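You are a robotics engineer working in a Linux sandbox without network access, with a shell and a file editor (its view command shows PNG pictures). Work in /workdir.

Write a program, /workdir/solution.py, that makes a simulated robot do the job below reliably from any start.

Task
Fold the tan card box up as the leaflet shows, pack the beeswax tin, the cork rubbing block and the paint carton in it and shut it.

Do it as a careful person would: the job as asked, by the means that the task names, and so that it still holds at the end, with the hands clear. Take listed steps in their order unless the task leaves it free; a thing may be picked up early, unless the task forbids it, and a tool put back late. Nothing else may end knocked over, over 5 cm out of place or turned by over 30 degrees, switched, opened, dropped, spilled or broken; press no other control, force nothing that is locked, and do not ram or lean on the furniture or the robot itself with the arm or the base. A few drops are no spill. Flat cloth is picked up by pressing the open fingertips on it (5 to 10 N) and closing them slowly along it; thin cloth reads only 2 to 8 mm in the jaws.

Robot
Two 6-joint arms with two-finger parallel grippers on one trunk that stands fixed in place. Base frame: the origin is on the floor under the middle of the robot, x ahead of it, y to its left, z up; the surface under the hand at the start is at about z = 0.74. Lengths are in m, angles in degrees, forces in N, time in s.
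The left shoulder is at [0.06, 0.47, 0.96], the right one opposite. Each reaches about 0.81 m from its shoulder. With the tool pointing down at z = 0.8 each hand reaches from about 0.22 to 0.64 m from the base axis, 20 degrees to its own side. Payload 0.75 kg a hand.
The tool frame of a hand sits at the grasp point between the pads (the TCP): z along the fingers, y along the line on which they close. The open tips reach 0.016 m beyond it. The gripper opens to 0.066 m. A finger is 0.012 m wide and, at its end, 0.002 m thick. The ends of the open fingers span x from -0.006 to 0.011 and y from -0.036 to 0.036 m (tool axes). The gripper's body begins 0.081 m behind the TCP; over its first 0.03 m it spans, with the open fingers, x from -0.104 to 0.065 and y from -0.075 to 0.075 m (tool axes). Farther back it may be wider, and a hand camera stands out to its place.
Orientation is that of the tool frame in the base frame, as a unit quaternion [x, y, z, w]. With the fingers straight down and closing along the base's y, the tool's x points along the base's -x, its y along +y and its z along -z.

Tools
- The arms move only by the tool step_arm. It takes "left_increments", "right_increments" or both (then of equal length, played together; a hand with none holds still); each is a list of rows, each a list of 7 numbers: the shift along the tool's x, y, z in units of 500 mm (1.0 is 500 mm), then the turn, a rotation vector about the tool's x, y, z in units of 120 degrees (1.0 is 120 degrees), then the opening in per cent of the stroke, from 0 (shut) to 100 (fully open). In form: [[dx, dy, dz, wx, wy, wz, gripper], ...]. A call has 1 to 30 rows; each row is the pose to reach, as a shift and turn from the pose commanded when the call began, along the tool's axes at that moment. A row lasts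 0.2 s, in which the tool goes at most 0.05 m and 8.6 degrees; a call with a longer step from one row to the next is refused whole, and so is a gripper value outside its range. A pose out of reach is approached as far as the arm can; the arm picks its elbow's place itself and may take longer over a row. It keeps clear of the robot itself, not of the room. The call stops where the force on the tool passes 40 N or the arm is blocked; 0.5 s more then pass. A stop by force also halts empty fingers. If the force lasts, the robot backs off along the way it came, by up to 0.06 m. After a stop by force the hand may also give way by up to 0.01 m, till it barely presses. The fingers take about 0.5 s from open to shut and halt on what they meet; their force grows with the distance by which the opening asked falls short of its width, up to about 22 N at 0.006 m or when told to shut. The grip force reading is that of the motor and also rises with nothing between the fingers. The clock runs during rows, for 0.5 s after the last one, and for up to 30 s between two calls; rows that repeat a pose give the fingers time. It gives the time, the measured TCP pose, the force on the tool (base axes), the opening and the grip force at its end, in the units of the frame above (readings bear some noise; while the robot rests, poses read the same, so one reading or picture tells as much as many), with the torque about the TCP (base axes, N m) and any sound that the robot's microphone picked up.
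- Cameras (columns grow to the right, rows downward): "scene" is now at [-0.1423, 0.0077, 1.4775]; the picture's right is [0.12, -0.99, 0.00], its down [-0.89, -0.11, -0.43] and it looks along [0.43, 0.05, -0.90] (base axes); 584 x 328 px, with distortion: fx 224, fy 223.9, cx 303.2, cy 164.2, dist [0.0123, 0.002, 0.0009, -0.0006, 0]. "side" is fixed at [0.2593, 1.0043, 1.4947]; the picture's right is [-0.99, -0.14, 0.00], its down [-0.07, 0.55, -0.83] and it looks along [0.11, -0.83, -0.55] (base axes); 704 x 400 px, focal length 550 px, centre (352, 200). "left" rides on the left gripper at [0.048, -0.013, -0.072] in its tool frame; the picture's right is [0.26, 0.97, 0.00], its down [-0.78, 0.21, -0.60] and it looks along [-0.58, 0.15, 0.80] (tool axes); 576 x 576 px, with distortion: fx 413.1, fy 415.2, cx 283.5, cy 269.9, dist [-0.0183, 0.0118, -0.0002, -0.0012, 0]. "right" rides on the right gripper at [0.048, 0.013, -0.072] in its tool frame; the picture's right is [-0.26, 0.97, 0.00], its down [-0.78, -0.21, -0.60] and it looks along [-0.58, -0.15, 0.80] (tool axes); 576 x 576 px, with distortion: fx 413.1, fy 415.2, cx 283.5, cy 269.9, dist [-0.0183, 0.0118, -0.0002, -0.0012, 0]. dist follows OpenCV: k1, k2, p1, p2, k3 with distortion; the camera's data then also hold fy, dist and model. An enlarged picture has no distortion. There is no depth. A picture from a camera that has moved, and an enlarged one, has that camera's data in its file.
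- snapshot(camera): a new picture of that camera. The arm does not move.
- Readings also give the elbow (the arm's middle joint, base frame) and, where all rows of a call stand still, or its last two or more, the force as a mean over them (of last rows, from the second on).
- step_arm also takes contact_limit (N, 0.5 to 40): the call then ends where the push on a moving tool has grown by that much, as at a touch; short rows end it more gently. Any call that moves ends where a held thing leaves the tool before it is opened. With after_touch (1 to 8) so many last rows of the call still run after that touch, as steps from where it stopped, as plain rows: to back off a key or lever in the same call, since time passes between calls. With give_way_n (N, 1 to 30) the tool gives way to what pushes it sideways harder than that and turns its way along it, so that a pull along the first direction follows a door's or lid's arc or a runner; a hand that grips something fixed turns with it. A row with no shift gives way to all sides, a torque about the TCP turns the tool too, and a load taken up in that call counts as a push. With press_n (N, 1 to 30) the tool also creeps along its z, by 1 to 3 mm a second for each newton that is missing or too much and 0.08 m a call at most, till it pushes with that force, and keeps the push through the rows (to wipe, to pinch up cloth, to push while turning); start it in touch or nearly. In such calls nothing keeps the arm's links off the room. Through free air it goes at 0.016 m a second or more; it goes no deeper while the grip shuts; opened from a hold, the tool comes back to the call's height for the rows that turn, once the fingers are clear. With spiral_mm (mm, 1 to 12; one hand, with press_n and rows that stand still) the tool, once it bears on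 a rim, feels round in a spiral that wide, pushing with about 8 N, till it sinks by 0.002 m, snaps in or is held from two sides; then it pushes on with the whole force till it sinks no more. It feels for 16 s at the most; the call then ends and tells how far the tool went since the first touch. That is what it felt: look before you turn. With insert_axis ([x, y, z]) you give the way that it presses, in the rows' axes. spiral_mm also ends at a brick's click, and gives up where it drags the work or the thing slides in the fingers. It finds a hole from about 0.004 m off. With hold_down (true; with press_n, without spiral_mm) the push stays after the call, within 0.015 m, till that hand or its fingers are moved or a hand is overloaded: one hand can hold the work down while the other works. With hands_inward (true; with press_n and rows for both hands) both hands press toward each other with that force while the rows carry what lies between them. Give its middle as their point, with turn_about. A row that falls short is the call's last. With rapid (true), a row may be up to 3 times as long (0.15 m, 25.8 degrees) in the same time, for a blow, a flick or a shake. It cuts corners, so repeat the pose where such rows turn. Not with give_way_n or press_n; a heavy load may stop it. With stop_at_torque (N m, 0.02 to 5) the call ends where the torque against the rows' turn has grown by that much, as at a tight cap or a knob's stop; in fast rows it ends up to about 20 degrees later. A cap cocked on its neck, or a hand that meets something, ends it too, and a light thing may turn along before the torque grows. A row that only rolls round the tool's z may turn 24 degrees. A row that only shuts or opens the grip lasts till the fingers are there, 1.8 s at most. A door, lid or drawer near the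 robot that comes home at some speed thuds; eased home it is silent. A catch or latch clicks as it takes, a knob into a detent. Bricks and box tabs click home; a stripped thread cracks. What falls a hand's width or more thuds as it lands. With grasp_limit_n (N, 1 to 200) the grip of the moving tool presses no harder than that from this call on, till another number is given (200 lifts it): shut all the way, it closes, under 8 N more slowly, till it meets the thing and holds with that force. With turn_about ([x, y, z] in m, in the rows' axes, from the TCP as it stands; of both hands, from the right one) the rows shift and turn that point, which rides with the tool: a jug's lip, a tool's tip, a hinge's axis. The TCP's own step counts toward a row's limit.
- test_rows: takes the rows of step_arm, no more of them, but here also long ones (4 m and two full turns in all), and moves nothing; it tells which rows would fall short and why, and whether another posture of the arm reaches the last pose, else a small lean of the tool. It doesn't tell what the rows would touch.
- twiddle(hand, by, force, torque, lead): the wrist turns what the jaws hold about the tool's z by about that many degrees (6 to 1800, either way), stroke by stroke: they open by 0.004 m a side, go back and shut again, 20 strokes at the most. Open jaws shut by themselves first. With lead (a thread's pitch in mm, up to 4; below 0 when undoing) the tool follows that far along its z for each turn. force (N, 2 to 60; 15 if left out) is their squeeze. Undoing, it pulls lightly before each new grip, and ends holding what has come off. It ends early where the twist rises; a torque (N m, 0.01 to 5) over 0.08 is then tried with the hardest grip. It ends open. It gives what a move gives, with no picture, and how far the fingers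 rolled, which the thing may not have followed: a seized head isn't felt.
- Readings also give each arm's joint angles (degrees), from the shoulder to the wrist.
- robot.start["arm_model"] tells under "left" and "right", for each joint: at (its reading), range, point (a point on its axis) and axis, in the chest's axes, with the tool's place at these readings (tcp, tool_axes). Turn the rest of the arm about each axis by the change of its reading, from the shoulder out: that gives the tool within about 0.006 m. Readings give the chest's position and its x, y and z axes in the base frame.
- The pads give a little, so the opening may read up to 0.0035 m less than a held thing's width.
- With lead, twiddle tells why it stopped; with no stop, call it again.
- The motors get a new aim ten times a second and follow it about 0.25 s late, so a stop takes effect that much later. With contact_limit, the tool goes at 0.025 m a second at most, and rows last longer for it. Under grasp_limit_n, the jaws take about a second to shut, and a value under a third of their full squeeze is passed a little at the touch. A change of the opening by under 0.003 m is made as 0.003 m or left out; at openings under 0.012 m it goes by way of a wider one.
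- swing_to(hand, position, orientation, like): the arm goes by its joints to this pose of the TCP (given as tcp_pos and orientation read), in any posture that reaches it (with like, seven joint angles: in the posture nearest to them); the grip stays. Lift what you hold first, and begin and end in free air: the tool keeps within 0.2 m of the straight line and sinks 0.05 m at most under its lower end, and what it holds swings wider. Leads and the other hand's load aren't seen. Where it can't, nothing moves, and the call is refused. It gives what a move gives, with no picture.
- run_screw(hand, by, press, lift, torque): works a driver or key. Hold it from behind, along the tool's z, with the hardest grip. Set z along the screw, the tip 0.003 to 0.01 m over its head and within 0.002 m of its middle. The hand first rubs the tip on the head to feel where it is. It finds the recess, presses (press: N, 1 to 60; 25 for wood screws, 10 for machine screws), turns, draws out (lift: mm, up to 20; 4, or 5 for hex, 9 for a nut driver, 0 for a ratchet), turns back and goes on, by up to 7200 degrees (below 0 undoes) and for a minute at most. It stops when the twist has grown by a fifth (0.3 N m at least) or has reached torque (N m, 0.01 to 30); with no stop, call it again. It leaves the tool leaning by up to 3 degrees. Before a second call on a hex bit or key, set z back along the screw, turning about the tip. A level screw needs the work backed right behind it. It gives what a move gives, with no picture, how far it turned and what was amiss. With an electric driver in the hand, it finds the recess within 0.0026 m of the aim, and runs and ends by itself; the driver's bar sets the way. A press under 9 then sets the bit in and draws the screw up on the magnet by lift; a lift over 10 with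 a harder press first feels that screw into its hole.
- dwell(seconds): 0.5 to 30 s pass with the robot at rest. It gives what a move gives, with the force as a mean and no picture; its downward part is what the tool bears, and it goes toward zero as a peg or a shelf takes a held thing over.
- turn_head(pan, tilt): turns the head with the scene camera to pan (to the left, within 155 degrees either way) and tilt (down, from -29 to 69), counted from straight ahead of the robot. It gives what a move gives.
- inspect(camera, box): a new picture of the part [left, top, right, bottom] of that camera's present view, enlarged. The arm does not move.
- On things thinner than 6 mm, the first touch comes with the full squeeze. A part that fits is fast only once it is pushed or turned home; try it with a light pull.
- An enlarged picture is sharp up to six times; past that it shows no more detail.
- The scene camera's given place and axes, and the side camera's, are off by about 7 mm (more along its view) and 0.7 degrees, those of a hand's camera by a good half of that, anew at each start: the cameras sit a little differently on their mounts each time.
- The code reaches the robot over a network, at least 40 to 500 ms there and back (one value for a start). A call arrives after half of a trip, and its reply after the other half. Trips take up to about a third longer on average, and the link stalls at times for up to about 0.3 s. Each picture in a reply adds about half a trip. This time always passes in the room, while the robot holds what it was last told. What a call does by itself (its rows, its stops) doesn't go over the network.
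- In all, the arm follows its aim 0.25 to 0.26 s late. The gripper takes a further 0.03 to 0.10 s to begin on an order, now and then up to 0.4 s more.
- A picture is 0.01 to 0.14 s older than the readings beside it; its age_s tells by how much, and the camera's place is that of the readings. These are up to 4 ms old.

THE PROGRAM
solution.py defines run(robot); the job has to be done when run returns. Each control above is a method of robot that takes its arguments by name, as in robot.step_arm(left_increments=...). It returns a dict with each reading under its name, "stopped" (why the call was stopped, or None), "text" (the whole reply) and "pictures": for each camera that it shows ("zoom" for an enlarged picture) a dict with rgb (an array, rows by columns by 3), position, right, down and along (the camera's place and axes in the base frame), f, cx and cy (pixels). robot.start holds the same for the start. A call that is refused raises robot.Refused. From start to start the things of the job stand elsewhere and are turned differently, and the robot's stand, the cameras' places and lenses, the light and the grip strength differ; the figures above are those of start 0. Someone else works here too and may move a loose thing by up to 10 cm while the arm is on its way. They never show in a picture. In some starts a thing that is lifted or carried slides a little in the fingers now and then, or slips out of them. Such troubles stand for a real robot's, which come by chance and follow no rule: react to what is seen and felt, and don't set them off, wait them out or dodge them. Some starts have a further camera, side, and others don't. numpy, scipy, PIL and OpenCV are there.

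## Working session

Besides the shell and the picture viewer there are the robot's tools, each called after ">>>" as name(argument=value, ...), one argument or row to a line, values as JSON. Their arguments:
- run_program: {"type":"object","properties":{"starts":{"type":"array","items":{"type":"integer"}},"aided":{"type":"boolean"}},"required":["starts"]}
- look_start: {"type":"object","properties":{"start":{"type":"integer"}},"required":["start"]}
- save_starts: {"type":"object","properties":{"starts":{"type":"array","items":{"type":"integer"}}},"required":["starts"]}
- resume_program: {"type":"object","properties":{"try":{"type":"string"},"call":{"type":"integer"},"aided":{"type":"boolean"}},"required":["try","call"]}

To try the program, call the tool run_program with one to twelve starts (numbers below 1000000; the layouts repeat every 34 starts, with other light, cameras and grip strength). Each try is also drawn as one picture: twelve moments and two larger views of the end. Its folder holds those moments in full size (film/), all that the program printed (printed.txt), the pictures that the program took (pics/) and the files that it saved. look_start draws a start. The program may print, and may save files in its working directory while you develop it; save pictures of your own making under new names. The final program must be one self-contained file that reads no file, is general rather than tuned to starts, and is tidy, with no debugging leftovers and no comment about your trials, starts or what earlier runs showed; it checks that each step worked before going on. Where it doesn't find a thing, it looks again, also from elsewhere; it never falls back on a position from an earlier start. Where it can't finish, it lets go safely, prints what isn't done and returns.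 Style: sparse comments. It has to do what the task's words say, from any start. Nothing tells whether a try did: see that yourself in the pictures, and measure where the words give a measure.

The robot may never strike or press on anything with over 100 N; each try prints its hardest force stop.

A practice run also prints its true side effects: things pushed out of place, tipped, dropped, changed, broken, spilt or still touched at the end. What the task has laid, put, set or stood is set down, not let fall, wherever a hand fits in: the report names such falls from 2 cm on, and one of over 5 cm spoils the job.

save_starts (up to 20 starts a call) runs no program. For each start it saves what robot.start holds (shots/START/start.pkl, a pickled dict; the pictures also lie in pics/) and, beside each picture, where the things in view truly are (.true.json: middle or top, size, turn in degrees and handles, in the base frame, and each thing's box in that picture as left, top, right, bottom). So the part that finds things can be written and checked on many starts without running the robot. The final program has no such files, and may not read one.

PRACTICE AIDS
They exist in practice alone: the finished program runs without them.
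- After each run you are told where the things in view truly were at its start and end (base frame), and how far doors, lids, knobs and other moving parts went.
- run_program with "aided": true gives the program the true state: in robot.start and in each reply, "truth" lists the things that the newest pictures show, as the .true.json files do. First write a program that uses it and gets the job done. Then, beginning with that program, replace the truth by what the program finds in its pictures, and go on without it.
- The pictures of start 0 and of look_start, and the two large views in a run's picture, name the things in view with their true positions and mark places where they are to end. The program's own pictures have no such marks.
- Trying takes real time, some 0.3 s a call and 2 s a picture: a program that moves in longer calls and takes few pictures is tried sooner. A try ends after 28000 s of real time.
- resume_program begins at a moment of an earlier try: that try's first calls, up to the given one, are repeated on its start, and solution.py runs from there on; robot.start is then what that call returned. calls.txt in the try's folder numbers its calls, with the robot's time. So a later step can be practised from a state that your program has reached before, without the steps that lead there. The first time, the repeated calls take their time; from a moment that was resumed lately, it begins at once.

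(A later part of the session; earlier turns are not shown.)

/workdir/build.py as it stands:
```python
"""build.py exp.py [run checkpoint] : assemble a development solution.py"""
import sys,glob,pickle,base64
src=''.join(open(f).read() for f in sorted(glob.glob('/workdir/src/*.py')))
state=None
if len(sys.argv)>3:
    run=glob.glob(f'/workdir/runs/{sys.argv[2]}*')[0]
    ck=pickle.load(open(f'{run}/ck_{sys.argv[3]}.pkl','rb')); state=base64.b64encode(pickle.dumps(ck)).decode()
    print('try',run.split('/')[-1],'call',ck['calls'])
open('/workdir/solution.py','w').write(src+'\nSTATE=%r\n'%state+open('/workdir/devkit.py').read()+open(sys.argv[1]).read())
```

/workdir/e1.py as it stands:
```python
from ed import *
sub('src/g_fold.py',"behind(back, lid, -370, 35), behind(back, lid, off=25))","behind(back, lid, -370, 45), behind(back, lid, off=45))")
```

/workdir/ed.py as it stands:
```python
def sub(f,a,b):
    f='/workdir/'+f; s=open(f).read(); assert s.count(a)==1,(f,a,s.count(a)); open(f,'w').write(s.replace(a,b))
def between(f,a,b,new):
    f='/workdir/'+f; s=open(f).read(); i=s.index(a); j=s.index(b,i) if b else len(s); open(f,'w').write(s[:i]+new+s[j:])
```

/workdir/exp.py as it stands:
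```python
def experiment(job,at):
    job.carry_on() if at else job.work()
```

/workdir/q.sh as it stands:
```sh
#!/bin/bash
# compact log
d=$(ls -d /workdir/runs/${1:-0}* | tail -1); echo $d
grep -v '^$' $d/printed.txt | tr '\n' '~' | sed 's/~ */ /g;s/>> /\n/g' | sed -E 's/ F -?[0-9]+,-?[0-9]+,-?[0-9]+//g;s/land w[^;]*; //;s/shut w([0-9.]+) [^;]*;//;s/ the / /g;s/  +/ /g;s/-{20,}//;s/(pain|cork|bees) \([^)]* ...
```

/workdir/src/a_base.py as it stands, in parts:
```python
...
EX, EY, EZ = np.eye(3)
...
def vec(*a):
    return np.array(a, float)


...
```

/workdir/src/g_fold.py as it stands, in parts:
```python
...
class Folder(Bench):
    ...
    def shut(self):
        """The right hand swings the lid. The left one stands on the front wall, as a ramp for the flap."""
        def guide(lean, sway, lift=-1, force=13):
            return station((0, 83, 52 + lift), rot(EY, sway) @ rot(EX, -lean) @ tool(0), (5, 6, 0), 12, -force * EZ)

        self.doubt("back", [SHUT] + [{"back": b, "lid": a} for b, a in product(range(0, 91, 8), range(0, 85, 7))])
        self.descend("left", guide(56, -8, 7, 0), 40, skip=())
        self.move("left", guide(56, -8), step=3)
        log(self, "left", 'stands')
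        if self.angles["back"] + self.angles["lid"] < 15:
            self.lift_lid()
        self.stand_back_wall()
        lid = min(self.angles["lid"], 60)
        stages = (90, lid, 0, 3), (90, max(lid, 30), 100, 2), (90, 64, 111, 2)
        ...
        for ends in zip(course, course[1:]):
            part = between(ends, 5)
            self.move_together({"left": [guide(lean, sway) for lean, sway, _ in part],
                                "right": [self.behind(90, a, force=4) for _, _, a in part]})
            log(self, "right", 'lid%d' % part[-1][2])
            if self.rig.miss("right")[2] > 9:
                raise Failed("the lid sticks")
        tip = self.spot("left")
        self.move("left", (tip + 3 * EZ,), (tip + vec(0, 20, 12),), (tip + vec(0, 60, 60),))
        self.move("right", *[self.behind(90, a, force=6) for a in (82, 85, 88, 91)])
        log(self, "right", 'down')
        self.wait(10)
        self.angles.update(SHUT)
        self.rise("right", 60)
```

>>> resume_program(
  try="090_start1024",
  call=500,
  aided=true,
)

```text
start 1024: the program ran to its end; ended at 1109 s after 79 calls; force stops 0; side effects: none; picture: runs/091_start1024/film.png
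truly, at the start (base frame, m): tan card box middle [0.326, 0.027, 0.741], turned -175.0 degrees; beeswax tin middle [0.567, -0.113, 0.75], turned -142.0 degrees; tan card box inside top [0.326, 0.026, 0.743], turned -175.0 degrees; cork rubbing block middle [0.519, 0.007, 0.75], turned 99.0 degrees; paint carton middle [0.542, 0.131, 0.75], turned 9.0 degrees; tan card box lid middle [0.344, -0.189, 0.741], turned to 0.0 degrees (shut 90.0, open 0.0); tan card box left lid wing middle [0.45, -0.184, 0.741], turned to 0.0 degrees (shut 90.0, open 0.0); tan card box back wall middle [0.335, -0.084, 0.741], turned to -0.0 degrees (shut 90.0, open 0.0); tan card box left back ear middle [0.45, -0.073, 0.741], turned to 0.0 degrees (shut 90.0, open 0.0); tan card box inner wall middle [0.312, 0.193, 0.741], turned to -0.0 degrees (shut 90.0, open 0.0); tan card box wall top middle [0.314, 0.166, 0.741], turned to -0.0 degrees (shut 90.0, open 0.0); tan card box front wall middle [0.317, 0.138, 0.741], turned to -0.0 degrees (shut 90.0, open 0.0); tan card box left front ear middle [0.432, 0.149, 0.741], turned to -0.0 degrees (shut 90.0, open 0.0); tan card box lid flap middle [0.352, -0.29, 0.741], turned to 0.0 degrees (shut 90.0, open 0.0); tan card box right lid wing middle [0.238, -0.201, 0.741], turned to 0.0 degrees (shut 90.0, open 0.0); tan card box right back ear middle [0.219, -0.093, 0.741], turned to 0.0 degrees (shut 90.0, open 0.0)
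truly, at the end (base frame, m): tan card box middle [0.328, 0.037, 0.741], turned -175.0 degrees; beeswax tin middle [0.285, 0.039, 0.753], turned -177.0 degrees; tan card box inside top [0.328, 0.035, 0.743], turned -175.0 degrees; cork rubbing block middle [0.369, 0.011, 0.753], turned -175.0 degrees; paint carton middle [0.36, 0.075, 0.753], turned 6.0 degrees; tapered walnut key middle [0.532, 0.411, 0.757], turned -90.0 degrees; tapered walnut key middle [0.532, 0.453, 0.757], turned -90.0 degrees; tapered walnut key middle [0.532, 0.495, 0.757], turned -90.0 degrees; pin rest middle [0.532, 0.495, 0.747], turned -90.0 degrees; walnut treadle bar middle [0.532, 0.537, 0.756], turned -90.0 degrees; tan card box wall top middle [0.32, 0.12, 0.791], turned to 83.6 degrees (shut 90.0, open 0.0); brass pivot pin middle [0.529, 0.579, 0.756], turned -90.0 degrees; tan card box front wall middle [0.32, 0.123, 0.766], turned to 89.4 degrees (shut 90.0, open 0.0); tan card box lid flap middle [0.321, 0.112, 0.774], turned to 88.1 degrees (shut 90.0, open 0.0); tan card box left front ear middle [0.382, 0.126, 0.766], turned to 89.6 degrees (shut 90.0, open 0.0); tan card box inner wall middle [0.32, 0.116, 0.767], turned to 95.6 degrees (shut 90.0, open 0.0)
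truly, parts that move: tan card box lid turns from 90 (shut) to 0 (open) degrees: 0 at the start, -1.2 to 92 on the way, 91.4 at the end; tan card box left lid wing turns from 90 (shut) to 0 (open) degrees: 0 at the start, 0 to 158.1 on the way, 93.6 at the end; tan card box back wall turns from 90 (shut) to 0 (open) degrees: -0 at the start, -0.3 to 90.6 on the way, 87.3 at the end; tan card box left back ear turns from 90 (shut) to 0 (open) degrees: 0 at the start, -34.4 to 151.2 on the way, 90.1 at the end; tan card box inner wall turns from 90 (shut) to 0 (open) degrees: -0 at the start, -0 to 111.4 on the way, 95.6 at the end; tan card box wall top turns from 90 (shut) to 0 (open) degrees: -0 at the start, -0 to 97.5 on the way, 83.6 at the end; tan card box front wall turns from 90 (shut) to 0 (open) degrees: -0 at the start, -0.2 to 90.6 on the way, 89.4 at the end; tan card box left front ear turns from 90 (shut) to 0 (open) degrees: -0 at the start, -34.4 to 144.5 on the way, 89.6 at the end
#500 
  pain (363,36,0.0) 0.95 e[ 7. -3.] cork (576,3,-92.0) 0.95 e[ 4. -5.] bees (286,8,-102.0) 0.99 e[ 8. -3.] 
>> fetching the cork rubbing block slide cork rubbing block left (-48, 8, 0) 560 cork (573,7,-90.0) 0.98 e[ 1. -1.] 
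  pressed m 6,1,8 w16 F -7,9,11 box=321,11,0 LS=89 LFE=90 LBE=89 FW=89 WT=83 IW=96 FL=76 LW=94 RW=89 
  dragged m 2,-3,9 w16 F 0,2,3 RFE=90 
  = (325,7,-0.1)  #511 cork (519,6,-86.0) 0.95 e[ 4. -4.] 
>> fetching the cork rubbing block slide cork rubbing block left (-32, 112, 0) 560 cork (517,8,-86.0) 0.96 e[ 2. -2.] 
  pressed m 0,-4,8 w16 F -8,7,11  
  dragged m 2,-1,5 w16 F 12,-14,0 RS=89 
  = (325,7,-0.1)  #523 cork (501,128,78.0) 0.97 e[ 5. -5.] 
>> packing the cork rubbing block cork (501,130,78.0) 0.95 e[ 5. -3.] 
  gripped g16 m 0,1,-3 w39 F 13,-11,0  
  over m -1,0,-3 w39 F -10,19,0 RBE=86 
  down m 0,-1,0 w39 F -11,18,8  
  = (325,7,-0.1)  #544 cork (366,-26,-2.0) 0.74 e[ 7. -5.] 
>> shutting the lid sight 72 [-0.4  0.6 -0.4] 
  stands m 0,1,3 w10 F -5,5,19 LFE=91 FW=90 
  lifted m 3,-3,2 w2 F -6,-13,0 box=321,10,1 LID=14 FL=61 
  let go m 1,1,-3 w30 F 1,-1,-6 LID=-1 FL=68 
  under m 3,-3,0 w0 F -7,-6,6 box=322,10,1 
  stood m 4,0,0 w0 F -6,-13,4 LBE=90 RBE=90 FW=91 BW=90 LID=2 
  lid64 m 2,0,-3 w0 F -6,-10,4 FW=90 LID=65 FL=69 
  lid62 m 0,1,-3 w0 F 7,10,-4 LFE=90 LID=64 FL=79 
  lid61 m 0,0,-4 w0 F 7,9,-2 BW=89 FL=89 
  lid67 m 0,-1,-3 w0 F -7,-11,7 LID=68 FL=95 
  lid73 m 1,-2,-4 w0 F -4,-9,4 LID=75 FL=100 
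  lid79 m 0,-2,-5 w0 F -5,-9,4 WT=84 LID=82 FL=98 
  down m -2,0,0 w0 F -6,-8,9 box=327,36,5 LS=90 RS=90 RBE=93 BW=90 LID=92 FL=88 [reloc err [  5.2 -16.9  -0.2] 0.83] 
  = (333,20,4.8) back 88(87) lid 91(91) flap 88(88) box=328,37,5 FW=89 #579 
DONE
clock 1109 real 269 cpu 8
```

```bash
cd /workdir; python3 - <<'E'
from ed import *
g='src/g_fold.py'
sub(g,"""(tip + 3 * EZ,), (tip + vec(0, 20, 12),), (tip + vec(0, 60, 60),))""","""(tip + 6 * EZ,), (tip + vec(0, 5, 13),), (tip + vec(0, 20, 25),), (tip + vec(0, 60, 70),))""")
sub(g,"range(0, 85, 7))])","range(0, 78, 7))])")
E
python3 build.py exp.py; python3 dry.py 8 | cut -c1-300
```

```text
8 moving aside the paint carton slide paint carton left (24, 40, 0) 560  | moving aside the cork rubbing block slide cork rubbing block left (40, 0, 0) 560  | moving aside the beeswax tin slide beeswax tin right (32, -16, 0) 560  | packing the paint carton left [34. 26.] | fetching the cork rubbing 
 ! {'ltable': 15} fold_front:1185 descend:957
 ! {'hands': 15} fold_front:1190 lock_front:1195
```

>>> run_program(
  starts=[1022,1028,1033,1048],
  aided=true,
)

```text
start 1022: the program ran to its end; ended at 1142 s after 551 calls; force stops 0; side effects: none; picture: runs/092_start1022/film.png
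truly, at the start (base frame, m): tan card box middle [0.374, -0.095, 0.741], turned -173.0 degrees; beeswax tin middle [0.59, -0.138, 0.75], turned 132.0 degrees; tan card box inside top [0.374, -0.097, 0.743], turned -173.0 degrees; cork rubbing block middle [0.596, 0.057, 0.75], turned 106.0 degrees; paint carton middle [0.486, 0.2, 0.75], turned 155.0 degrees; tan card box right back ear middle [0.271, -0.219, 0.741], turned to 0.0 degrees (shut 90.0, open 0.0); tan card box right side middle [0.259, -0.109, 0.741], turned to 0.0 degrees (shut 90.0, open 0.0); tan card box back wall middle [0.387, -0.206, 0.741], turned to -0.0 degrees (shut 90.0, open 0.0); tan card box inner wall middle [0.355, 0.07, 0.741], turned to -0.0 degrees (shut 90.0, open 0.0); tan card box right front ear middle [0.246, 0.003, 0.741], turned to -0.0 degrees (shut 90.0, open 0.0); tan card box wall top middle [0.358, 0.043, 0.741], turned to -0.0 degrees (shut 90.0, open 0.0); tan card box front wall middle [0.361, 0.015, 0.741], turned to -0.0 degrees (shut 90.0, open 0.0); tan card box right lid wing middle [0.294, -0.326, 0.741], turned to 0.0 degrees (shut 90.0, open 0.0); tan card box lid middle [0.399, -0.311, 0.741], turned to -0.0 degrees (shut 90.0, open 0.0); tan card box left back ear middle [0.502, -0.192, 0.741], turned to 0.0 degrees (shut 90.0, open 0.0); tan card box left side middle [0.489, -0.082, 0.741], turned to 0.0 degrees (shut 90.0, open 0.0)
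truly, at the end (base frame, m): tan card box middle [0.332, 0.014, 0.741], turned 180.0 degrees; beeswax tin middle [0.286, 0.012, 0.753], turned 94.0 degrees; tan card box inside top [0.332, 0.012, 0.743], turned 180.0 degrees; cork rubbing block middle [0.367, -0.021, 0.753], turned 179.0 degrees; paint carton middle [0.365, 0.039, 0.753], turned -180.0 degrees; tapered walnut key middle [0.532, 0.411, 0.757], turned -90.0 degrees; tapered walnut key middle [0.532, 0.453, 0.757], turned -90.0 degrees; tapered walnut key middle [0.532, 0.495, 0.757], turned -90.0 degrees; pin rest middle [0.532, 0.495, 0.747], turned -90.0 degrees; walnut treadle bar middle [0.532, 0.537, 0.756], turned -90.0 degrees; tan card box wall top middle [0.332, 0.097, 0.791], turned to 86.0 degrees (shut 90.0, open 0.0); tan card box front wall middle [0.332, 0.101, 0.766], turned to 89.4 degrees (shut 90.0, open 0.0); tan card box inner wall middle [0.332, 0.093, 0.767], turned to 93.1 degrees (shut 90.0, open 0.0); tan card box lid flap middle [0.332, 0.089, 0.772], turned to 87.6 degrees (shut 90.0, open 0.0); tan card box right front ear middle [0.27, 0.097, 0.766], turned to 89.6 degrees (shut 90.0, open 0.0); tan card box left front ear middle [0.395, 0.097, 0.766], turned to 89.6 degrees (shut 90.0, open 0.0)
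truly, parts that move: tan card box right back ear turns from 90 (shut) to 0 (open) degrees: 0 at the start, -41.8 to 146.4 on the way, 91.4 at the end; tan card box right side turns from 90 (shut) to 0 (open) degrees: 0 at the start, 0 to 150 on the way, 89.7 at the end; tan card box back wall turns from 90 (shut) to 0 (open) degrees: -0 at the start, -0.7 to 90.6 on the way, 90.5 at the end; tan card box inner wall turns from 90 (shut) to 0 (open) degrees: -0 at the start, -0 to 111.4 on the way, 93.1 at the end; tan card box right front ear turns from 90 (shut) to 0 (open) degrees: -0 at the start, -41.8 to 142.8 on the way, 89.6 at the end; tan card box wall top turns from 90 (shut) to 0 (open) degrees: -0 at the start, -0 to 97.5 on the way, 86 at the end; tan card box front wall turns from 90 (shut) to 0 (open) degrees: -0 at the start, -0.2 to 90.6 on the way, 89.4 at the end; tan card box right lid wing turns from 90 (shut) to 0 (open) degrees: 0 at the start, 0 to 149.7 on the way, 89.1 at the end
LW=96 #389 
>> lifting the flap sight 59 [ 1.2 -0.2  0.1] land w66.0 g0 in 275.4,5.3 out 341.1,0.0 Fz15; shut w59.8 g6 in 278.8,2.5 out 338.6,-0.1 Fz21; 
  up from 60 ff9 m 0,0,1 w56 F -8,-14,22 box=378,48,1 FL=38 
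  = (375,50,1.3) flap 20(18) box=377,52,1 FL=18 #402 
>> folding the flap 
  held m 2,3,0 w66 F -2,-3,5 FL=128 
  = (374,50,1.3) flap 74(76) box=377,53,1 FL=76 #418 
>> moving the box to pack it 
  = (326,9,-0.4) box=328,11,0 FL=75 #432 
>> packing the paint carton pain (558,240,-18.0) 0.96 e[-2. -3.] 
  gripped g15 m 1,-1,4 w41 F 1,0,0  
  over m 0,0,-2 w41 F -11,14,-1  
  down m 1,-1,3 w41 F -8,8,8 box=329,11,-1 
  = (326,9,-0.4)  #456 
  pain (362,35,0.0) 0.94 e[ 0. -1.] 
>> fetching the beeswax tin slide beeswax tin right (-56, -40, 0) 560 bees (588,-137,-102.0) 0.99 e[-2.  1.] 
  pressed m -1,-2,2 w16 F -5,-2,12  
  dragged m 0,-2,2 w16 F 14,10,5  
  = (326,9,-0.4)  #467 bees (530,-180,-102.0) 0.99 e[-2. -0.] 
>> packing the beeswax tin bees (531,-178,-102.0) 0.96 e[-1.  2.] 
  gripped g15 m 1,-1,1 w51 F 17,11,0  
  over m -2,1,-1 w51 F -6,-14,0  
  down m 0,-1,2 w51 F 1,0,10  
  = (326,9,-0.4)  #488 bees (287,8,-102.0) 0.86 e[ 4. -0.] 
>> fetching the cork rubbing block slide cork rubbing block left (-96, 72, 0) 560 cork (592,55,-74.0) 0.99 e[-4. -2.] 
  pressed m 0,-3,6 w16 F -10,6,10  
  dragged m -3,3,-3 w16 F -3,3,-3  
  = (326,9,-0.4)  #499 cork (509,137,82.0) 0.96 e[-4. -2.] 
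>> packing the cork rubbing block cork (509,137,84.0) 0.95 e[-4. -2.] 
  gripped g15 m 0,-1,0 w39 F -16,13,2  
  over m -1,0,0 w39 F -12,20,-1  
  down m 1,-1,1 w39 F -7,12,2  
  = (326,9,-0.4)  #515 cork (364,-27,-2.0) 0.72 e[ 0. -3.] 
>> shutting the lid sight 83 [-0.3  0.1 -0.5] 
  stands m 0,1,2 w10 F -4,1,16 FW=90 
  lifted m 1,-3,0 w2 F -6,-13,0 box=329,10,0 LID=13 FL=60 
  let go m -1,1,-2 w30 F 0,0,-6 box=329,10,-1 LFE=91 LID=-1 FL=66 
  under m 2,-2,0 w0 F -7,-6,6  
  stood m 2,3,4 w0 F -5,-11,8 box=330,11,0 LBE=90 RBE=90 FW=91 BW=90 LID=1 
  lid64 m 0,-1,-2 w0 F -5,-9,3 box=331,11,0 FW=90 WT=85 IW=94 LID=64 FL=68 
  lid62 m -1,1,-2 w0 F 6,8,-3 LFE=90 FW=89 WT=86 IW=93 LID=62 FL=77 
  lid61 m -2,0,-2 w0 F 5,9,-1 BW=89 FL=92 
  lid67 m -1,-1,-2 w0 F -5,-12,6 box=330,11,0 BW=90 LID=67 FL=100 
  lid73 m -1,-2,-4 w0 F -4,-10,5 LID=74 FL=106 
  lid79 m -1,-2,-3 w0 F -5,-11,8 LID=80 FL=110 
  down m -2,-1,-1 w0 F -7,-10,10 box=331,12,0 LID=92 FL=89 
  = (329,11,-0.2) back 88(90) lid 91(92) flap 88(88) box=332,14,0 FL=88 #551 
DONE
clock 1141 real 1833 cpu 21

start 1028: the program ran to its end; ended at 1484 s after 672 calls; force stops 2, the hardest at 40 N; side effects: none; picture: runs/092_start1028/film.png
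truly, at the start (base frame, m): tan card box middle [0.347, -0.032, 0.741], turned 170.0 degrees; beeswax tin middle [0.538, -0.017, 0.75], turned -103.0 degrees; tan card box inside top [0.347, -0.033, 0.743], turned 170.0 degrees; cork rubbing block middle [0.562, 0.132, 0.75], turned 54.0 degrees; paint carton middle [0.442, 0.273, 0.75], turned 119.0 degrees; tan card box back wall middle [0.328, -0.141, 0.741], turned to -0.0 degrees (shut 90.0, open 0.0); tan card box left back ear middle [0.443, -0.161, 0.741], turned to 0.0 degrees (shut 90.0, open 0.0); tan card box right back ear middle [0.214, -0.121, 0.741], turned to 0.0 degrees (shut 90.0, open 0.0); tan card box lid middle [0.31, -0.246, 0.741], turned to -0.0 degrees (shut 90.0, open 0.0); tan card box inner wall middle [0.376, 0.132, 0.741], turned to -0.0 degrees (shut 90.0, open 0.0); tan card box wall top middle [0.371, 0.105, 0.741], turned to -0.0 degrees (shut 90.0, open 0.0); tan card box right front ear middle [0.252, 0.099, 0.741], turned to -0.0 degrees (shut 90.0, open 0.0); tan card box front wall middle [0.366, 0.078, 0.741], turned to -0.0 degrees (shut 90.0, open 0.0); tan card box left side middle [0.462, -0.052, 0.741], turned to 0.0 degrees (shut 90.0, open 0.0); tan card box right side middle [0.233, -0.012, 0.741], turned to 0.0 degrees (shut 90.0, open 0.0); tan card box left lid wing middle [0.414, -0.267, 0.741], turned to 0.0 degrees (shut 90.0, open 0.0)
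truly, at the end (base frame, m): tan card box middle [0.332, 0.035, 0.741], turned -175.0 degrees; beeswax tin middle [0.292, 0.033, 0.753], turned -141.0 degrees; tan card box inside top [0.332, 0.033, 0.743], turned -175.0 degrees; cork rubbing block middle [0.368, 0.007, 0.753], turned 4.0 degrees; paint carton middle [0.362, 0.07, 0.753], turned -176.0 degrees; tapered walnut key middle [0.532, 0.461, 0.757], turned -90.0 degrees; tapered walnut key middle [0.532, 0.503, 0.757], turned -90.0 degrees; tan card box wall top middle [0.325, 0.118, 0.791], turned to 90.3 degrees (shut 90.0, open 0.0); tapered walnut key middle [0.532, 0.545, 0.757], turned -90.0 degrees; tan card box front wall middle [0.325, 0.121, 0.766], turned to 89.4 degrees (shut 90.0, open 0.0); pin rest middle [0.532, 0.545, 0.747], turned -90.0 degrees; tan card box lid flap middle [0.326, 0.11, 0.774], turned to 88.0 degrees (shut 90.0, open 0.0); tan card box inner wall middle [0.325, 0.114, 0.766], turned to 88.9 degrees (shut 90.0, open 0.0); tan card box left front ear middle [0.387, 0.123, 0.766], turned to 89.6 degrees (shut 90.0, open 0.0); tan card box right front ear middle [0.263, 0.112, 0.766], turned to 89.6 degrees (shut 90.0, open 0.0); walnut treadle bar middle [0.532, 0.587, 0.756], turned -90.0 degrees
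truly, parts that move: tan card box back wall turns from 90 (shut) to 0 (open) degrees: -0 at the start, -0.3 to 90.6 on the way, 87.3 at the end; tan card box left back ear turns from 90 (shut) to 0 (open) degrees: 0 at the start, -33.5 to 143.7 on the way, 90.1 at the end; tan card box right back ear turns from 90 (shut) to 0 (open) degrees: 0 at the start, -38.3 to 147 on the way, 90.1 at the end; tan card box lid turns from 90 (shut) to 0 (open) degrees: -0 at the start, -1.6 to 92.4 on the way, 91.4 at the end; tan card box inner wall turns from 90 (shut) to 0 (open) degrees: -0 at the start, -0 to 111.6 on the way, 88.9 at the end; tan card box wall top turns from 90 (shut) to 0 (open) degrees: -0 at the start, -0 to 97.5 on the way, 90.3 at the end; tan card box right front ear turns from 90 (shut) to 0 (open) degrees: -0 at the start, -38.4 to 142.1 on the way, 89.6 at the end; tan card box front wall turns from 90 (shut) to 0 (open) degrees: -0 at the start, -0.2 to 90.6 on the way, 89.4 at the end
90,106,56.0) 0.96 e[-1. -2.] 
  pressed m 2,-1,4 w16 F -10,7,9  
  dragged m 2,0,3 w16 F 16,-10,1  
  = (324,9,-0.4)  #556 cork (517,166,56.0) 0.97 e[3. 2.] 
>> packing the cork rubbing block cork (519,160,56.0) 0.91 e[ 5. -4.] 
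  gripped g15 m -1,0,-2 w39 F 1,-1,1  
  over m -2,1,-3 w39 F -12,17,0  
  down m 0,0,-1 w39 F 0,1,3  
  = (324,9,-0.4)  #581 cork (360,-25,2.0) 0.74 e[ 5. -0.] 
>> fetching the beeswax tin slide beeswax tin right (-96, -96, 0) 560 bees (583,-19,-102.0) 1.00 e[5. 3.] 
  pressed m 1,-1,4 w16 F -8,-9,14  
  dragged m -1,-1,3 w16 F 11,10,5  
  = (324,9,-0.4)  #591 cork (359,-25,-2.0) 0.79 e[ 4. -0.] bees (481,-119,-102.0) 0.99 e[3. 2.] 
>> packing the beeswax tin bees (479,-119,-102.0) 0.99 e[1. 2.] 
  gripped g14 m 0,-1,0 w52 F 2,1,0  
  over m 1,0,-2 w52 F -6,-13,0  
  down m 2,1,1 w52 F -2,-6,6  
  = (324,9,-0.4)  #614 cork (360,-24,-2.0) 0.75 e[5. 1.] bees (289,7,-102.0) 0.93 e[7. 2.] 
>> shutting the lid sight 67 [ 0.5 -0.8 -0.9] 
  stands m 1,3,-1 w10 F -2,1,14  
  lifted m 1,-4,0 w2 F -5,-10,0 box=324,7,0 FW=89 LID=14 FL=61 
  let go m -2,0,-1 w30 F 1,0,-6 box=323,6,0 LID=-1 FL=66 
  under m 1,-3,1 w0 F -6,-8,5 FW=90 LID=-2 
  stood m 0,3,1 w0 F -4,-8,4 box=324,7,0 LFE=91 LBE=89 RBE=89 BW=88 LID=1 
  lid64 m -2,-2,-2 w0 F -4,-8,4 LFE=90 BW=90 LID=63 FL=68 RW=89 
  lid62 m -2,-1,-2 w0 F 6,9,-4 box=323,8,1 LID=61 
  lid61 m -2,0,-1 w0 F 4,8,-2 box=324,8,1 LFE=91 LID=60 FL=74 
  lid67 m -1,-2,-2 w0 F -4,-9,5 box=324,7,1 FW=91 LID=66 FL=87 
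  lid73 m -1,-3,-2 w0 F -4,-11,7 box=325,7,1 FW=90 LID=72 FL=93 
  lid79 m 0,-2,5 w0 F -8,-18,15 FW=91 WT=89 IW=90 LID=75 FL=96 
  down m 3,7,29 w0 F -7,-15,27 box=328,21,1 FW=89 WT=91 IW=88 BW=91 FL=94 
  = (330,23,0.6) back 40(91) lid 56(44) flap 88(76) box=329,23,1 LID=44 FL=76 #649 
>> shutting the lid sight 46 [ 0.1  0.4 -0.2] 
  stands m 1,2,0 w11 F -1,4,14 box=329,22,1 LBE=86 RBE=88 FW=90 BW=50 
  under m -1,-1,0 w0 F 1,2,4 LFE=90 
  stood m 1,6,7 w0 F -3,-8,8 LBE=90 RBE=90 IW=89 BW=90 LID=45 
  lid64 m -4,-2,-4 w0 F -4,-8,2 WT=90 LID=65 
  lid62 m -5,-2,-5 w0 F 3,5,-4 FW=89 BW=88 LID=66 
  lid61 m -3,-1,-4 w0 F 6,9,-3 box=328,22,1 BW=86 FL=78 
  lid67 m -1,0,-3 w0 F -5,-10,4 box=329,24,1 BW=88 LID=70 FL=88 
  lid73 m -2,-1,-1 w0 F -5,-9,6 box=329,25,1 LID=73 FL=96 
  lid79 m -2,-3,-5 w0 F -4,-8,5 LID=81 FL=98 
  down m -4,-2,-2 w0 F -4,-5,8 box=332,34,5 LS=90 RS=90 BW=90 LID=92 FL=88 
  = (334,36,4.9) back 88(87) lid 91(91) flap 88(88) box=332,35,5 #672 
DONE
clock 1484 real 2404 cpu 25

start 1033: the program ran to its end; ended at 1173 s after 650 calls; force stops 2, the hardest at 40 N; side effects: none; picture: runs/092_start1033/film.png
truly, at the start (base frame, m): tan card box middle [0.312, 0.097, 0.741], turned -172.0 degrees; beeswax tin middle [0.608, 0.234, 0.75], turned 35.0 degrees; tan card box inside top [0.312, 0.095, 0.743], turned -172.0 degrees; cork rubbing block middle [0.536, 0.008, 0.75], turned -74.0 degrees; paint carton middle [0.453, 0.323, 0.75], turned -46.0 degrees; tan card box back wall middle [0.327, -0.013, 0.741], turned to -0.0 degrees (shut 90.0, open 0.0); tan card box left back ear middle [0.442, 0.003, 0.741], turned to 0.0 degrees (shut 90.0, open 0.0); tan card box lid middle [0.341, -0.118, 0.741], turned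 to 0.0 degrees (shut 90.0, open 0.0); tan card box left lid wing middle [0.447, -0.107, 0.741], turned to 0.0 degrees (shut 90.0, open 0.0); tan card box left side middle [0.427, 0.113, 0.741], turned to 0.0 degrees (shut 90.0, open 0.0); tan card box right back ear middle [0.212, -0.029, 0.741], turned to 0.0 degrees (shut 90.0, open 0.0); tan card box right lid wing middle [0.237, -0.136, 0.741], turned to 0.0 degrees (shut 90.0, open 0.0); tan card box right side middle [0.197, 0.081, 0.741], turned to 0.0 degrees (shut 90.0, open 0.0); tan card box lid flap middle [0.355, -0.219, 0.741], turned to 0.0 degrees (shut 90.0, open 0.0); tan card box front wall middle [0.296, 0.207, 0.741], turned to -0.0 degrees (shut 90.0, open 0.0); tapered walnut key middle [0.532, 0.461, 0.757], turned -90.0 degrees
truly, at the end (base frame, m): tan card box middle [0.333, 0.01, 0.741], turned 179.0 degrees; beeswax tin middle [0.287, 0.013, 0.753], turned 97.0 degrees; tan card box inside top [0.333, 0.008, 0.743], turned 179.0 degrees; cork rubbing block middle [0.592, 0.016, 0.75], turned -75.0 degrees; paint carton middle [0.366, 0.039, 0.753], turned -2.0 degrees; tan card box lid flap middle [0.328, -0.293, 0.761], turned to 75.3 degrees (shut 90.0, open 0.0); tapered walnut key middle [0.532, 0.461, 0.757], turned -90.0 degrees; tan card box right lid wing middle [0.242, -0.209, 0.761], turned to 90.0 degrees (shut 90.0, open 0.0); tan card box left lid wing middle [0.417, -0.212, 0.76], turned to 87.0 degrees (shut 90.0, open 0.0); tan card box lid middle [0.329, -0.207, 0.742], turned to -0.0 degrees (shut 90.0, open 0.0); tapered walnut key middle [0.532, 0.503, 0.757], turned -90.0 degrees; tapered walnut key middle [0.532, 0.545, 0.757], turned -90.0 degrees; pin rest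 middle [0.532, 0.545, 0.747], turned -90.0 degrees; walnut treadle bar middle [0.532, 0.587, 0.756], turned -90.0 degrees; tan card box wall top middle [0.335, 0.094, 0.791], turned to 83.0 degrees (shut 90.0, open 0.0); brass pivot pin middle [0.529, 0.629, 0.756], turned -90.0 degrees
truly, parts that move: tan card box back wall turns from 90 (shut) to 0 (open) degrees: -0 at the start, -0.3 to 0.3 on the way, 0 at the end; tan card box left back ear turns from 90 (shut) to 0 (open) degrees: 0 at the start, -21.7 to 150 on the way, 88.7 at the end; tan card box lid turns from 90 (shut) to 0 (open) degrees: 0 at the start, -0.3 to 0.2 on the way, -0 at the end; tan card box left lid wing turns from 90 (shut) to 0 (open) degrees: 0 at the start, 0 to 145.9 on the way, 87 at the end; tan card box left side turns from 90 (shut) to 0 (open) degrees: 0 at the start, 0 to 144 on the way, 88.8 at the end; tan card box right back ear turns from 90 (shut) to 0 (open) degrees: 0 at the start, -45.2 to 145.7 on the way, 86 at the end; tan card box right lid wing turns from 90 (shut) to 0 (open) degrees: 0 at the start, 0 to 151.2 on the way, 90 at the end; tan card box right side turns from 90 (shut) to 0 (open) degrees: 0 at the start, 0 to 150.8 on the way, 89.1 at the end
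left (-32, 16, 0) 505 bees (605,230,-102.0) 1.00 e[-3. -4.] 
  pressed m 1,-1,6 w16 F -14,6,15  
  dragged m -2,0,5 w16 F 0,-1,8  
  = (326,8,-0.9)  #571 bees (565,250,-102.0) 0.99 e[-9. -1.] 
>> packing the beeswax tin bees (568,247,-102.0) 0.99 e[-6. -4.] 
  gripped g14 m 0,1,0 w51 F 17,-7,0  
  over m -1,0,-3 w51 F -6,12,0  
  down m 0,0,0 w51 F -5,10,5  
  = (326,8,-0.9)  #593 bees (285,12,-102.0) 0.82 e[-2. -1.] 
>> fetching the cork rubbing block slide cork rubbing block left (-104, 96, 0) [45.0, 0.0] 62 cork (592,-4,-74.0) 0.91 e[  0. -20.] Trouble in fetching the cork rubbing block: the cork rubbing block isn't where it was

  = (326,8,-0.9)  #600 
>> fetching the cork rubbing block slide cork rubbing block left (-104, 96, 0) [45.0, 0.0] 62 cork (592,-6,-74.0) 0.89 e[  0. -22.] Trouble in fetching the cork rubbing block: the cork rubbing block isn't where it was

  = (326,8,-0.9)  #607 
>> fetching the cork rubbing block slide cork rubbing block left (-104, 96, 0) [45.0, 0.0] 62 cork (593,-5,-74.0) 0.90 e[  1. -21.] Trouble in fetching the cork rubbing block: the cork rubbing block isn't where it was

  = (326,8,-0.9)  #614 
>> fetching the cork rubbing block slide cork rubbing block left (-104, 96, 0) [45.0, 0.0] 62 cork (593,-5,-74.0) 0.89 e[  1. -21.] Trouble in fetching the cork rubbing block: the cork rubbing block isn't where it was

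  = (326,8,-0.9)  #621 
>> fetching the cork rubbing block slide cork rubbing block left (-104, 96, 0) [45.0, 0.0] 62 cork (593,-5,-74.0) 0.89 e[  1. -21.] Trouble in fetching the cork rubbing block: the cork rubbing block isn't where it was

  = (326,8,-0.9)  #628 
>> fetching the cork rubbing block slide cork rubbing block left (-104, 96, 0) [45.0, 0.0] 62 cork (593,-6,-74.0) 0.88 e[  1. -22.] Trouble in fetching the cork rubbing block: the cork rubbing block isn't where it was

  = (326,8,-0.9)  #635 
>> fetching the cork rubbing block slide cork rubbing block left (-104, 96, 0) [45.0, 0.0] 62 cork (594,-7,-74.0) 0.88 e[  2. -23.] Trouble in fetching the cork rubbing block: the cork rubbing block isn't where it was

  = (326,8,-0.9)  #642 
>> fetching the cork rubbing block slide cork rubbing block left (-104, 96, 0) [45.0, 0.0] 62 cork (592,-3,-76.0) 0.89 e[  0. -19.] Trouble in fetching the cork rubbing block: the cork rubbing block isn't where it was

  = (326,8,-0.9)  #649 
FAILED fetching the cork rubbing block doesn't succeed ['experiment:1812', 'work:1678', 'carry_on:1689'] 
clock 1173 real 1934 cpu 43

start 1048: the program ran to its end; ended at 1196 s after 648 calls; force stops 0; side effects: none; picture: runs/092_start1048/film.png
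truly, at the start (base frame, m): tan card box middle [0.288, -0.052, 0.741], turned 168.0 degrees; beeswax tin middle [0.502, -0.18, 0.75], turned -162.0 degrees; tan card box inside top [0.288, -0.054, 0.743], turned 168.0 degrees; cork rubbing block middle [0.513, -0.014, 0.75], turned -173.0 degrees; paint carton middle [0.565, 0.083, 0.75], turned -75.0 degrees; tan card box inner wall middle [0.323, 0.11, 0.741], turned to -0.0 degrees (shut 90.0, open 0.0); tan card box wall top middle [0.318, 0.084, 0.741], turned to -0.0 degrees (shut 90.0, open 0.0); tan card box front wall middle [0.312, 0.056, 0.741], turned to -0.0 degrees (shut 90.0, open 0.0); tan card box back wall middle [0.265, -0.161, 0.741], turned to -0.0 degrees (shut 90.0, open 0.0); tan card box left back ear middle [0.378, -0.185, 0.741], turned to 0.0 degrees (shut 90.0, open 0.0); tan card box left side middle [0.402, -0.077, 0.741], turned to 0.0 degrees (shut 90.0, open 0.0); tan card box left front ear middle [0.425, 0.033, 0.741], turned to -0.0 degrees (shut 90.0, open 0.0); tan card box right front ear middle [0.199, 0.082, 0.741], turned to -0.0 degrees (shut 90.0, open 0.0); tan card box lid middle [0.242, -0.265, 0.741], turned to 0.0 degrees (shut 90.0, open 0.0); tan card box left lid wing middle [0.345, -0.29, 0.741], turned to 0.0 degrees (shut 90.0, open 0.0); tan card box right side middle [0.175, -0.028, 0.741], turned to 0.0 degrees (shut 90.0, open 0.0)
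truly, at the end (base frame, m): tan card box middle [0.325, 0.009, 0.741], turned 180.0 degrees; beeswax tin middle [0.285, 0.007, 0.753], turned 141.0 degrees; tan card box inside top [0.325, 0.007, 0.743], turned 180.0 degrees; cork rubbing block middle [0.364, -0.028, 0.753], turned 179.0 degrees; paint carton middle [0.361, 0.033, 0.753], turned -1.0 degrees; tapered walnut key middle [0.532, 0.395, 0.757], turned -90.0 degrees; tapered walnut key middle [0.532, 0.353, 0.757], turned -90.0 degrees; brass pivot pin middle [0.529, 0.479, 0.756], turned -90.0 degrees; walnut treadle bar middle [0.532, 0.437, 0.756], turned -90.0 degrees; pin rest middle [0.532, 0.395, 0.747], turned -90.0 degrees; tapered walnut key middle [0.532, 0.311, 0.757], turned -90.0 degrees; tan card box wall top middle [0.326, 0.092, 0.791], turned to 84.1 degrees (shut 90.0, open 0.0); tan card box front wall middle [0.326, 0.096, 0.766], turned to 89.4 degrees (shut 90.0, open 0.0); tan card box inner wall middle [0.326, 0.089, 0.767], turned to 95.0 degrees (shut 90.0, open 0.0); tan card box lid flap middle [0.326, 0.084, 0.772], turned to 87.6 degrees (shut 90.0, open 0.0); tan card box right front ear middle [0.263, 0.092, 0.766], turned to 89.6 degrees (shut 90.0, open 0.0)
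truly, parts that move: tan card box inner wall turns from 90 (shut) to 0 (open) degrees: -0 at the start, -0 to 111.5 on the way, 95 at the end; tan card box wall top turns from 90 (shut) to 0 (open) degrees: -0 at the start, -0 to 97.5 on the way, 84.1 at the end; tan card box front wall turns from 90 (shut) to 0 (open) degrees: -0 at the start, -0.2 to 90.6 on the way, 89.4 at the end; tan card box back wall turns from 90 (shut) to 0 (open) degrees: -0 at the start, -0.5 to 90.5 on the way, 90.5 at the end; tan card box left back ear turns from 90 (shut) to 0 (open) degrees: 0 at the start, -29.2 to 149.8 on the way, 90 at the end; tan card box left side turns from 90 (shut) to 0 (open) degrees: 0 at the start, 0 to 147.1 on the way, 89.5 at the end; tan card box left front ear turns from 90 (shut) to 0 (open) degrees: -0 at the start, -29.3 to 147.1 on the way, 89.6 at the end; tan card box right front ear turns from 90 (shut) to 0 (open) degrees: -0 at the start, -37.3 to 143.3 on the way, 89.6 at the end
e[0. 2.] 
  gripped g14 m -2,-1,-3 w52 F -14,-10,2  Trouble in packing the beeswax tin: stopped in row 6 (right hand): the held thing left the tool; the commanded pose is now the
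(swing left [ 0.4 -0.   3.3]) (swing right [-1.7  0.1  4. ]) 
  = (323,6,-0.4)  #540 cork None 0.61 true [0.36, -0.032, 0.753] 
>> packing the beeswax tin bees (520,-154,-102.0) 0.97 e[0. 0.] 
  gripped g0 m 0,0,0 w21 F 9,6,-2  Trouble in packing the beeswax tin: the beeswax tin isn't in the fingers

  = (323,6,-0.4)  #553 cork None 0.63 true [0.36, -0.032, 0.753] bees (553,-92,-102.0) 0.99 e[3. 2.] 
>> fetching the paint carton slide paint carton left (-88, 72, 0) 560 pain (604,90,-74.0) 0.98 e[-1.  4.] 
  pressed m -1,0,1 w16 F 0,-1,8  
  dragged m -1,2,1 w16 F 12,-8,4  
  = (323,6,-0.4)  #563 
  pain (515,164,-72.0) 0.93 e[2. 1.] cork None 0.61 true [0.36, -0.032, 0.753] 
>> packing the paint carton pain (513,167,-72.0) 0.94 e[0. 4.] 
  gripped g15 m 0,0,-2 w41 F 10,-7,1  
  over m -1,1,-2 w41 F -8,11,1  
  down m 0,-1,0 w41 F -3,4,3  
  = (323,6,-0.4)  #585 
  pain (361,30,0.0) 0.94 e[4. 1.] cork None 0.55 true [0.36, -0.032, 0.753] 
>> fetching the beeswax tin slide beeswax tin right (-48, -48, 0) 505 bees (551,-92,-102.0) 0.99 e[1. 2.] 
  pressed m 0,0,2 w16 F 0,-2,10  
  dragged m -3,-2,2 w16 F -2,-1,4  
  = (323,6,-0.4)  #596 cork None 0.58 true [0.36, -0.032, 0.753] bees (498,-144,-102.0) 0.99 e[1. 2.] 
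>> packing the beeswax tin bees (498,-144,-102.0) 0.97 e[1. 2.] 
  gripped g14 m -2,-2,-3 w52 F -6,-5,-1  
  over m 0,-1,-3 w52 F -5,-13,1  
  down m 0,-1,-1 w52 F 0,0,4  
  = (323,6,-0.4)  #617 cork None 0.61 true [0.36, -0.032, 0.753] bees (285,5,-102.0) 0.99 e[4. 1.] 
>> shutting the lid sight 85 [ 2.3 -1.1 -1. ] 
  stands m -1,2,1 w11 F -8,6,19 FW=90 
  lifted m 1,-4,1 w2 F -7,-12,-1 box=322,4,-1 LID=13 FL=62 
  let go m -2,0,-1 w30 F 0,-1,-6 LFE=91 LID=-1 FL=68 
  under m 2,-6,0 w0 F -9,-15,7 box=322,4,0 FW=91 LID=-2 FL=69 
  stood m 0,2,1 w0 F -6,-9,4 box=324,5,0 RFE=91 LBE=90 RBE=90 BW=90 LID=1 
  lid64 m -1,-1,-3 w0 F -7,-11,2 RFE=90 FW=90 LID=65 FL=72 
  lid62 m -3,-1,-3 w0 F 4,6,-4 LFE=90 FW=89 LID=63 FL=76 
  lid61 m -2,0,-3 w0 F 8,10,-3 LID=62 FL=90 
  lid67 m -1,-2,-2 w0 F -7,-15,5 LID=67 FL=95 
  lid73 m -1,-3,-4 w0 F -5,-11,4 FW=90 LID=74 FL=101 
  lid79 m -1,-3,-4 w0 F -6,-12,7 LID=81 
  down m -1,-2,-1 w0 F -6,-12,11 box=325,7,0 FW=89 LID=92 FL=89 
  = (327,9,-0.1) back 88(90) lid 91(92) flap 88(88) box=325,9,0 FL=88 #648 
DONE
clock 1196 real 2000 cpu 47
```

```bash
cd /workdir; ./q.sh 092_start1028 330 | head -42
```

```text
/workdir/runs/092_start1028
(swing left [ 1. -1.8 3.1]) (swing right [-0.4 -0.2 1.5]) 272 185 150 76 49 140 122 193 111 146 153 133 132 274 [1.0, 1.0, 1.0, 0.5, 1.0, 1.0, 1.0, 0.9, 0.9, 0.9, 0.9, 1.0] [reloc err [1.7 2.4 0. ] 1.00] end -297.0 #35 
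moving aside PC slide PC left (24, 40, 0) 560 pressed m 0,0,3 w16 dragged m 2,4,3 w16 = (349,-30,-10.1) #48 
moving aside CB slide CB left (24, -32, 0) 560 pressed m 2,1,0 w16 dragged m -1,0,-4 w16 (swing right [0.9 1.3 8.6]) = (349,-30,-10.1) #59 
moving aside BT slide BT right (32, 0, 0) 560 bees (541,-16,-102.0) 1.00 e[3. 1.] pressed m 0,0,3 w16 dragged m 5,-3,4 w16 = (349,-30,-10.1) #72 
moving box to fold it = (395,62,-2.3) WT=1 #87 
lifting near side sight 139 [-2.1 -2. -2.3] up from 62 ff6 m 1,-2,1 w58 RS=38 = (404,60,-3.3) near side 18(18) #103 
moving box to fold it = (397,69,-0.2) #118 
folding near side held m 2,-3,0 w66 RS=149 RFE=-38 RBE=-38 = (398,68,-0.6) near side 90(89) near front ear -18(-18) near back ear -20(-18) RFE=-18 #136 
moving box to fold it = (382,67,-0.2) #151 
lifting far side sight 109 [-1.9 2.2 -2.6] up from 62 ff8 m 2,2,2 w58 LS=40 RS=89 RBE=-18 = (376,66,0.5) far side 20(19) #165 
folding far side held m 3,-2,1 w66 LS=148 RS=88 LFE=-34 LBE=-34 = (375,66,1.0) far side 89(88) far front ear -14(-16) far back ear -16(-16) LFE=-16 #186 
folding near front ear sight 46 [-3.2 -1.3 -2.1] held m 2,-1,0 w11 LS=88 RS=80 RFE=142 LBE=-16 = (375,66,1.0) near side 81(80) near front ear 84(84) RFE=84 #203 
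folding far front ear sight 28 [-1.8 1.6 -2. ] held m 1,-2,0 w13 LS=82 LFE=149 = (376,65,0.9) far side 81(80) far front ear 87(89) LFE=89 #221 
squaring near side pushed m -5,-2,-1 w66 LS=80 RS=92 = (376,65,0.9) near side 90(89) #235 
squaring far side pushed m 4,-1,2 w66 LS=92 RS=89 = (376,65,1.1) far side 90(88) #252 
lifting inner wall sight 27 [-8. -1.2 1.8] up from 62 ff0 m 0,-2,-3 w44 LS=88 = (376,58,0.9) inner 6(0) #266 
lifting inner wall sight 20 [-11.6 -0.6 6.8] up from 61 ff10 m 1,-2,0 w56 WT=19 IW=18 = (377,49,0.7) inner 14(5) WT=6 IW=5 #280 
moving box to fold it = (382,67,-0.4) #295 
folding front wall inner m -1,0,1 w26 LS=90 RS=90 LFE=90 RFE=90 FW=89 WT=98 IW=57 (slipped off) shut g33 m 4,-1,10 w9 LS=88 FW=90 WT=68 IW=112 [heard click, click] open m 2,-4,5 w30 LS=89 WT=79 IW=100 (swing left [-2.7 -1.5 2.7]) (swing right [ 1.9 -0.2 3.3]) = (382,69,-0.9) front 89(90) top 86(79) inner 94(100) #321 
seating front wall pressed m 0,1,-1 w50 WT=82 IW=97 = (381,69,-0.8) WT=83 IW=96 #330 
folding near back ear sight 106 [ 0.3 -4.4 -2.8] held m 2,1,-3 w11 RBE=147 = (381,69,-0.7) near side 91(90) near back ear 90(88) #349 
folding far back ear sight 87 [ 3.3 -0.6 -0.8] held m 0,0,-4 w13 LBE=144 RBE=88 = (382,70,-0.7) far side 90(89) far back ear 87(85) #368 
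lifting near wing sight 51 [ 3.2 -0.8 1. ] up from 60 ff6 m 1,0,1 w57 LBE=85 RW=40 = (390,72,0.3) near wing 18(19) RW=19 #382 
moving box to fold it = (378,70,-0.0) #397 
folding near wing held m 4,2,2 w66 RS=89 RBE=87 RW=150 = (376,72,0.1) near wing 89(90) RW=90 #413 
lifting far wing sight 63 [ 3. 1.2 -0.4] up from 61 ff8 m -1,-2,0 w57 LW=39 = (373,72,-1.6) far wing 18(19) #429 
folding far wing held m -2,-1,-6 w66 LW=162 = (374,73,-2.6) far wing 97(97) #447 
lifting flap sight 59 [ 0.9 -0.4 -0.5] up from 63 ff8 m -1,0,0 w57 FL=34 LW=97 = (375,80,-2.4) flap 16(16) FL=16 #461 
folding flap held m 4,4,1 w66 FL=129 = (375,81,-2.3) flap 74(76) FL=76 #478 
moving box to pack it Trouble in moving box to pack it: stopped in row 4 (left hand): force on tool passed its limit at 40 N (the readings (swing left [ 1. -0.3 2.5]) (swing right [0.8 3. 1. ]) = (372,80,-2.0) #494 
moving box to pack it Trouble in moving box to pack it: stopped in row 4 (left hand): force on tool passed its limit at 40 N (the readings (swing left [-0.4 -0.3 3. ]) (swing right [1.1 2.9 0.3]) = (368,73,-1.4) #510 
moving box to pack it = (324,9,-0.4) FL=75 #524 
packing PC gripped g14 m -1,0,-2 w41 over m -2,0,-3 w41 down m 0,0,1 w41 = (324,9,-0.4) #544 
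fetching CB slide CB left (-72, 56, 0) 560 pressed m 2,-1,4 w16 dragged m 2,0,3 w16 = (324,9,-0.4) #556 
packing CB gripped g15 m -1,0,-2 w39 over m -2,1,-3 w39 down m 0,0,-1 w39 = (324,9,-0.4) #581 cork (360,-25,2.0) 0.74 e[ 5. -0.] 
fetching BT slide BT right (-96, -96, 0) 560 bees (583,-19,-102.0) 1.00 e[5. 3.] pressed m 1,-1,4 w16 dragged m -1,-1,3 w16 = (324,9,-0.4) #591 cork (359,-25,-2.0) 0.79 e[ 4. -0.] 
packing BT gripped g14 m 0,-1,0 w52 over m 1,0,-2 w52 down m 2,1,1 w52 = (324,9,-0.4) #614 cork (360,-24,-2.0) 0.75 e[5. 1.] 
shutting lid sight 67 [ 0.5 -0.8 -0.9] stands m 1,3,-1 w10 lifted m 1,-4,0 w2 FW=89 LID=14 FL=61 let go m -2,0,-1 w30 LID=-1 FL=66 under m 1,-3,1 w0 FW=90 LID=-2 stood m 0,3,1 w0 LFE=91 LBE=89 RBE=89 BW=88 LID=1 lid64 m -2,-2,-2 w0 LFE=90 BW=90 LID=63 FL=68 RW=89 lid62 m -2,-1,-2 w0 LID=61 lid61 m -2,0,-1 w0 LFE=91 LID=60 FL=74 
shutting lid sight 46 [ 0.1 0.4 -0.2] stands m 1,2,0 w11 LBE=86 RBE=88 FW=90 BW=50 under m -1,-1,0 w0 LFE=90 stood m 1,6,7 w0 LBE=90 RBE=90 IW=89 BW=90 LID=45 lid64 m -4,-2,-4 w0 WT=90 LID=65 lid62 m -5,-2,-5 w0 FW=89 BW=88 LID=66 lid61 m -3,-1,-4 w0 BW=86 FL=78 lid67 m -1,0,-3 w0 BW=88 LID=70 FL=88 lid73 m -2,-1,-1 w0 LID=73 FL
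```

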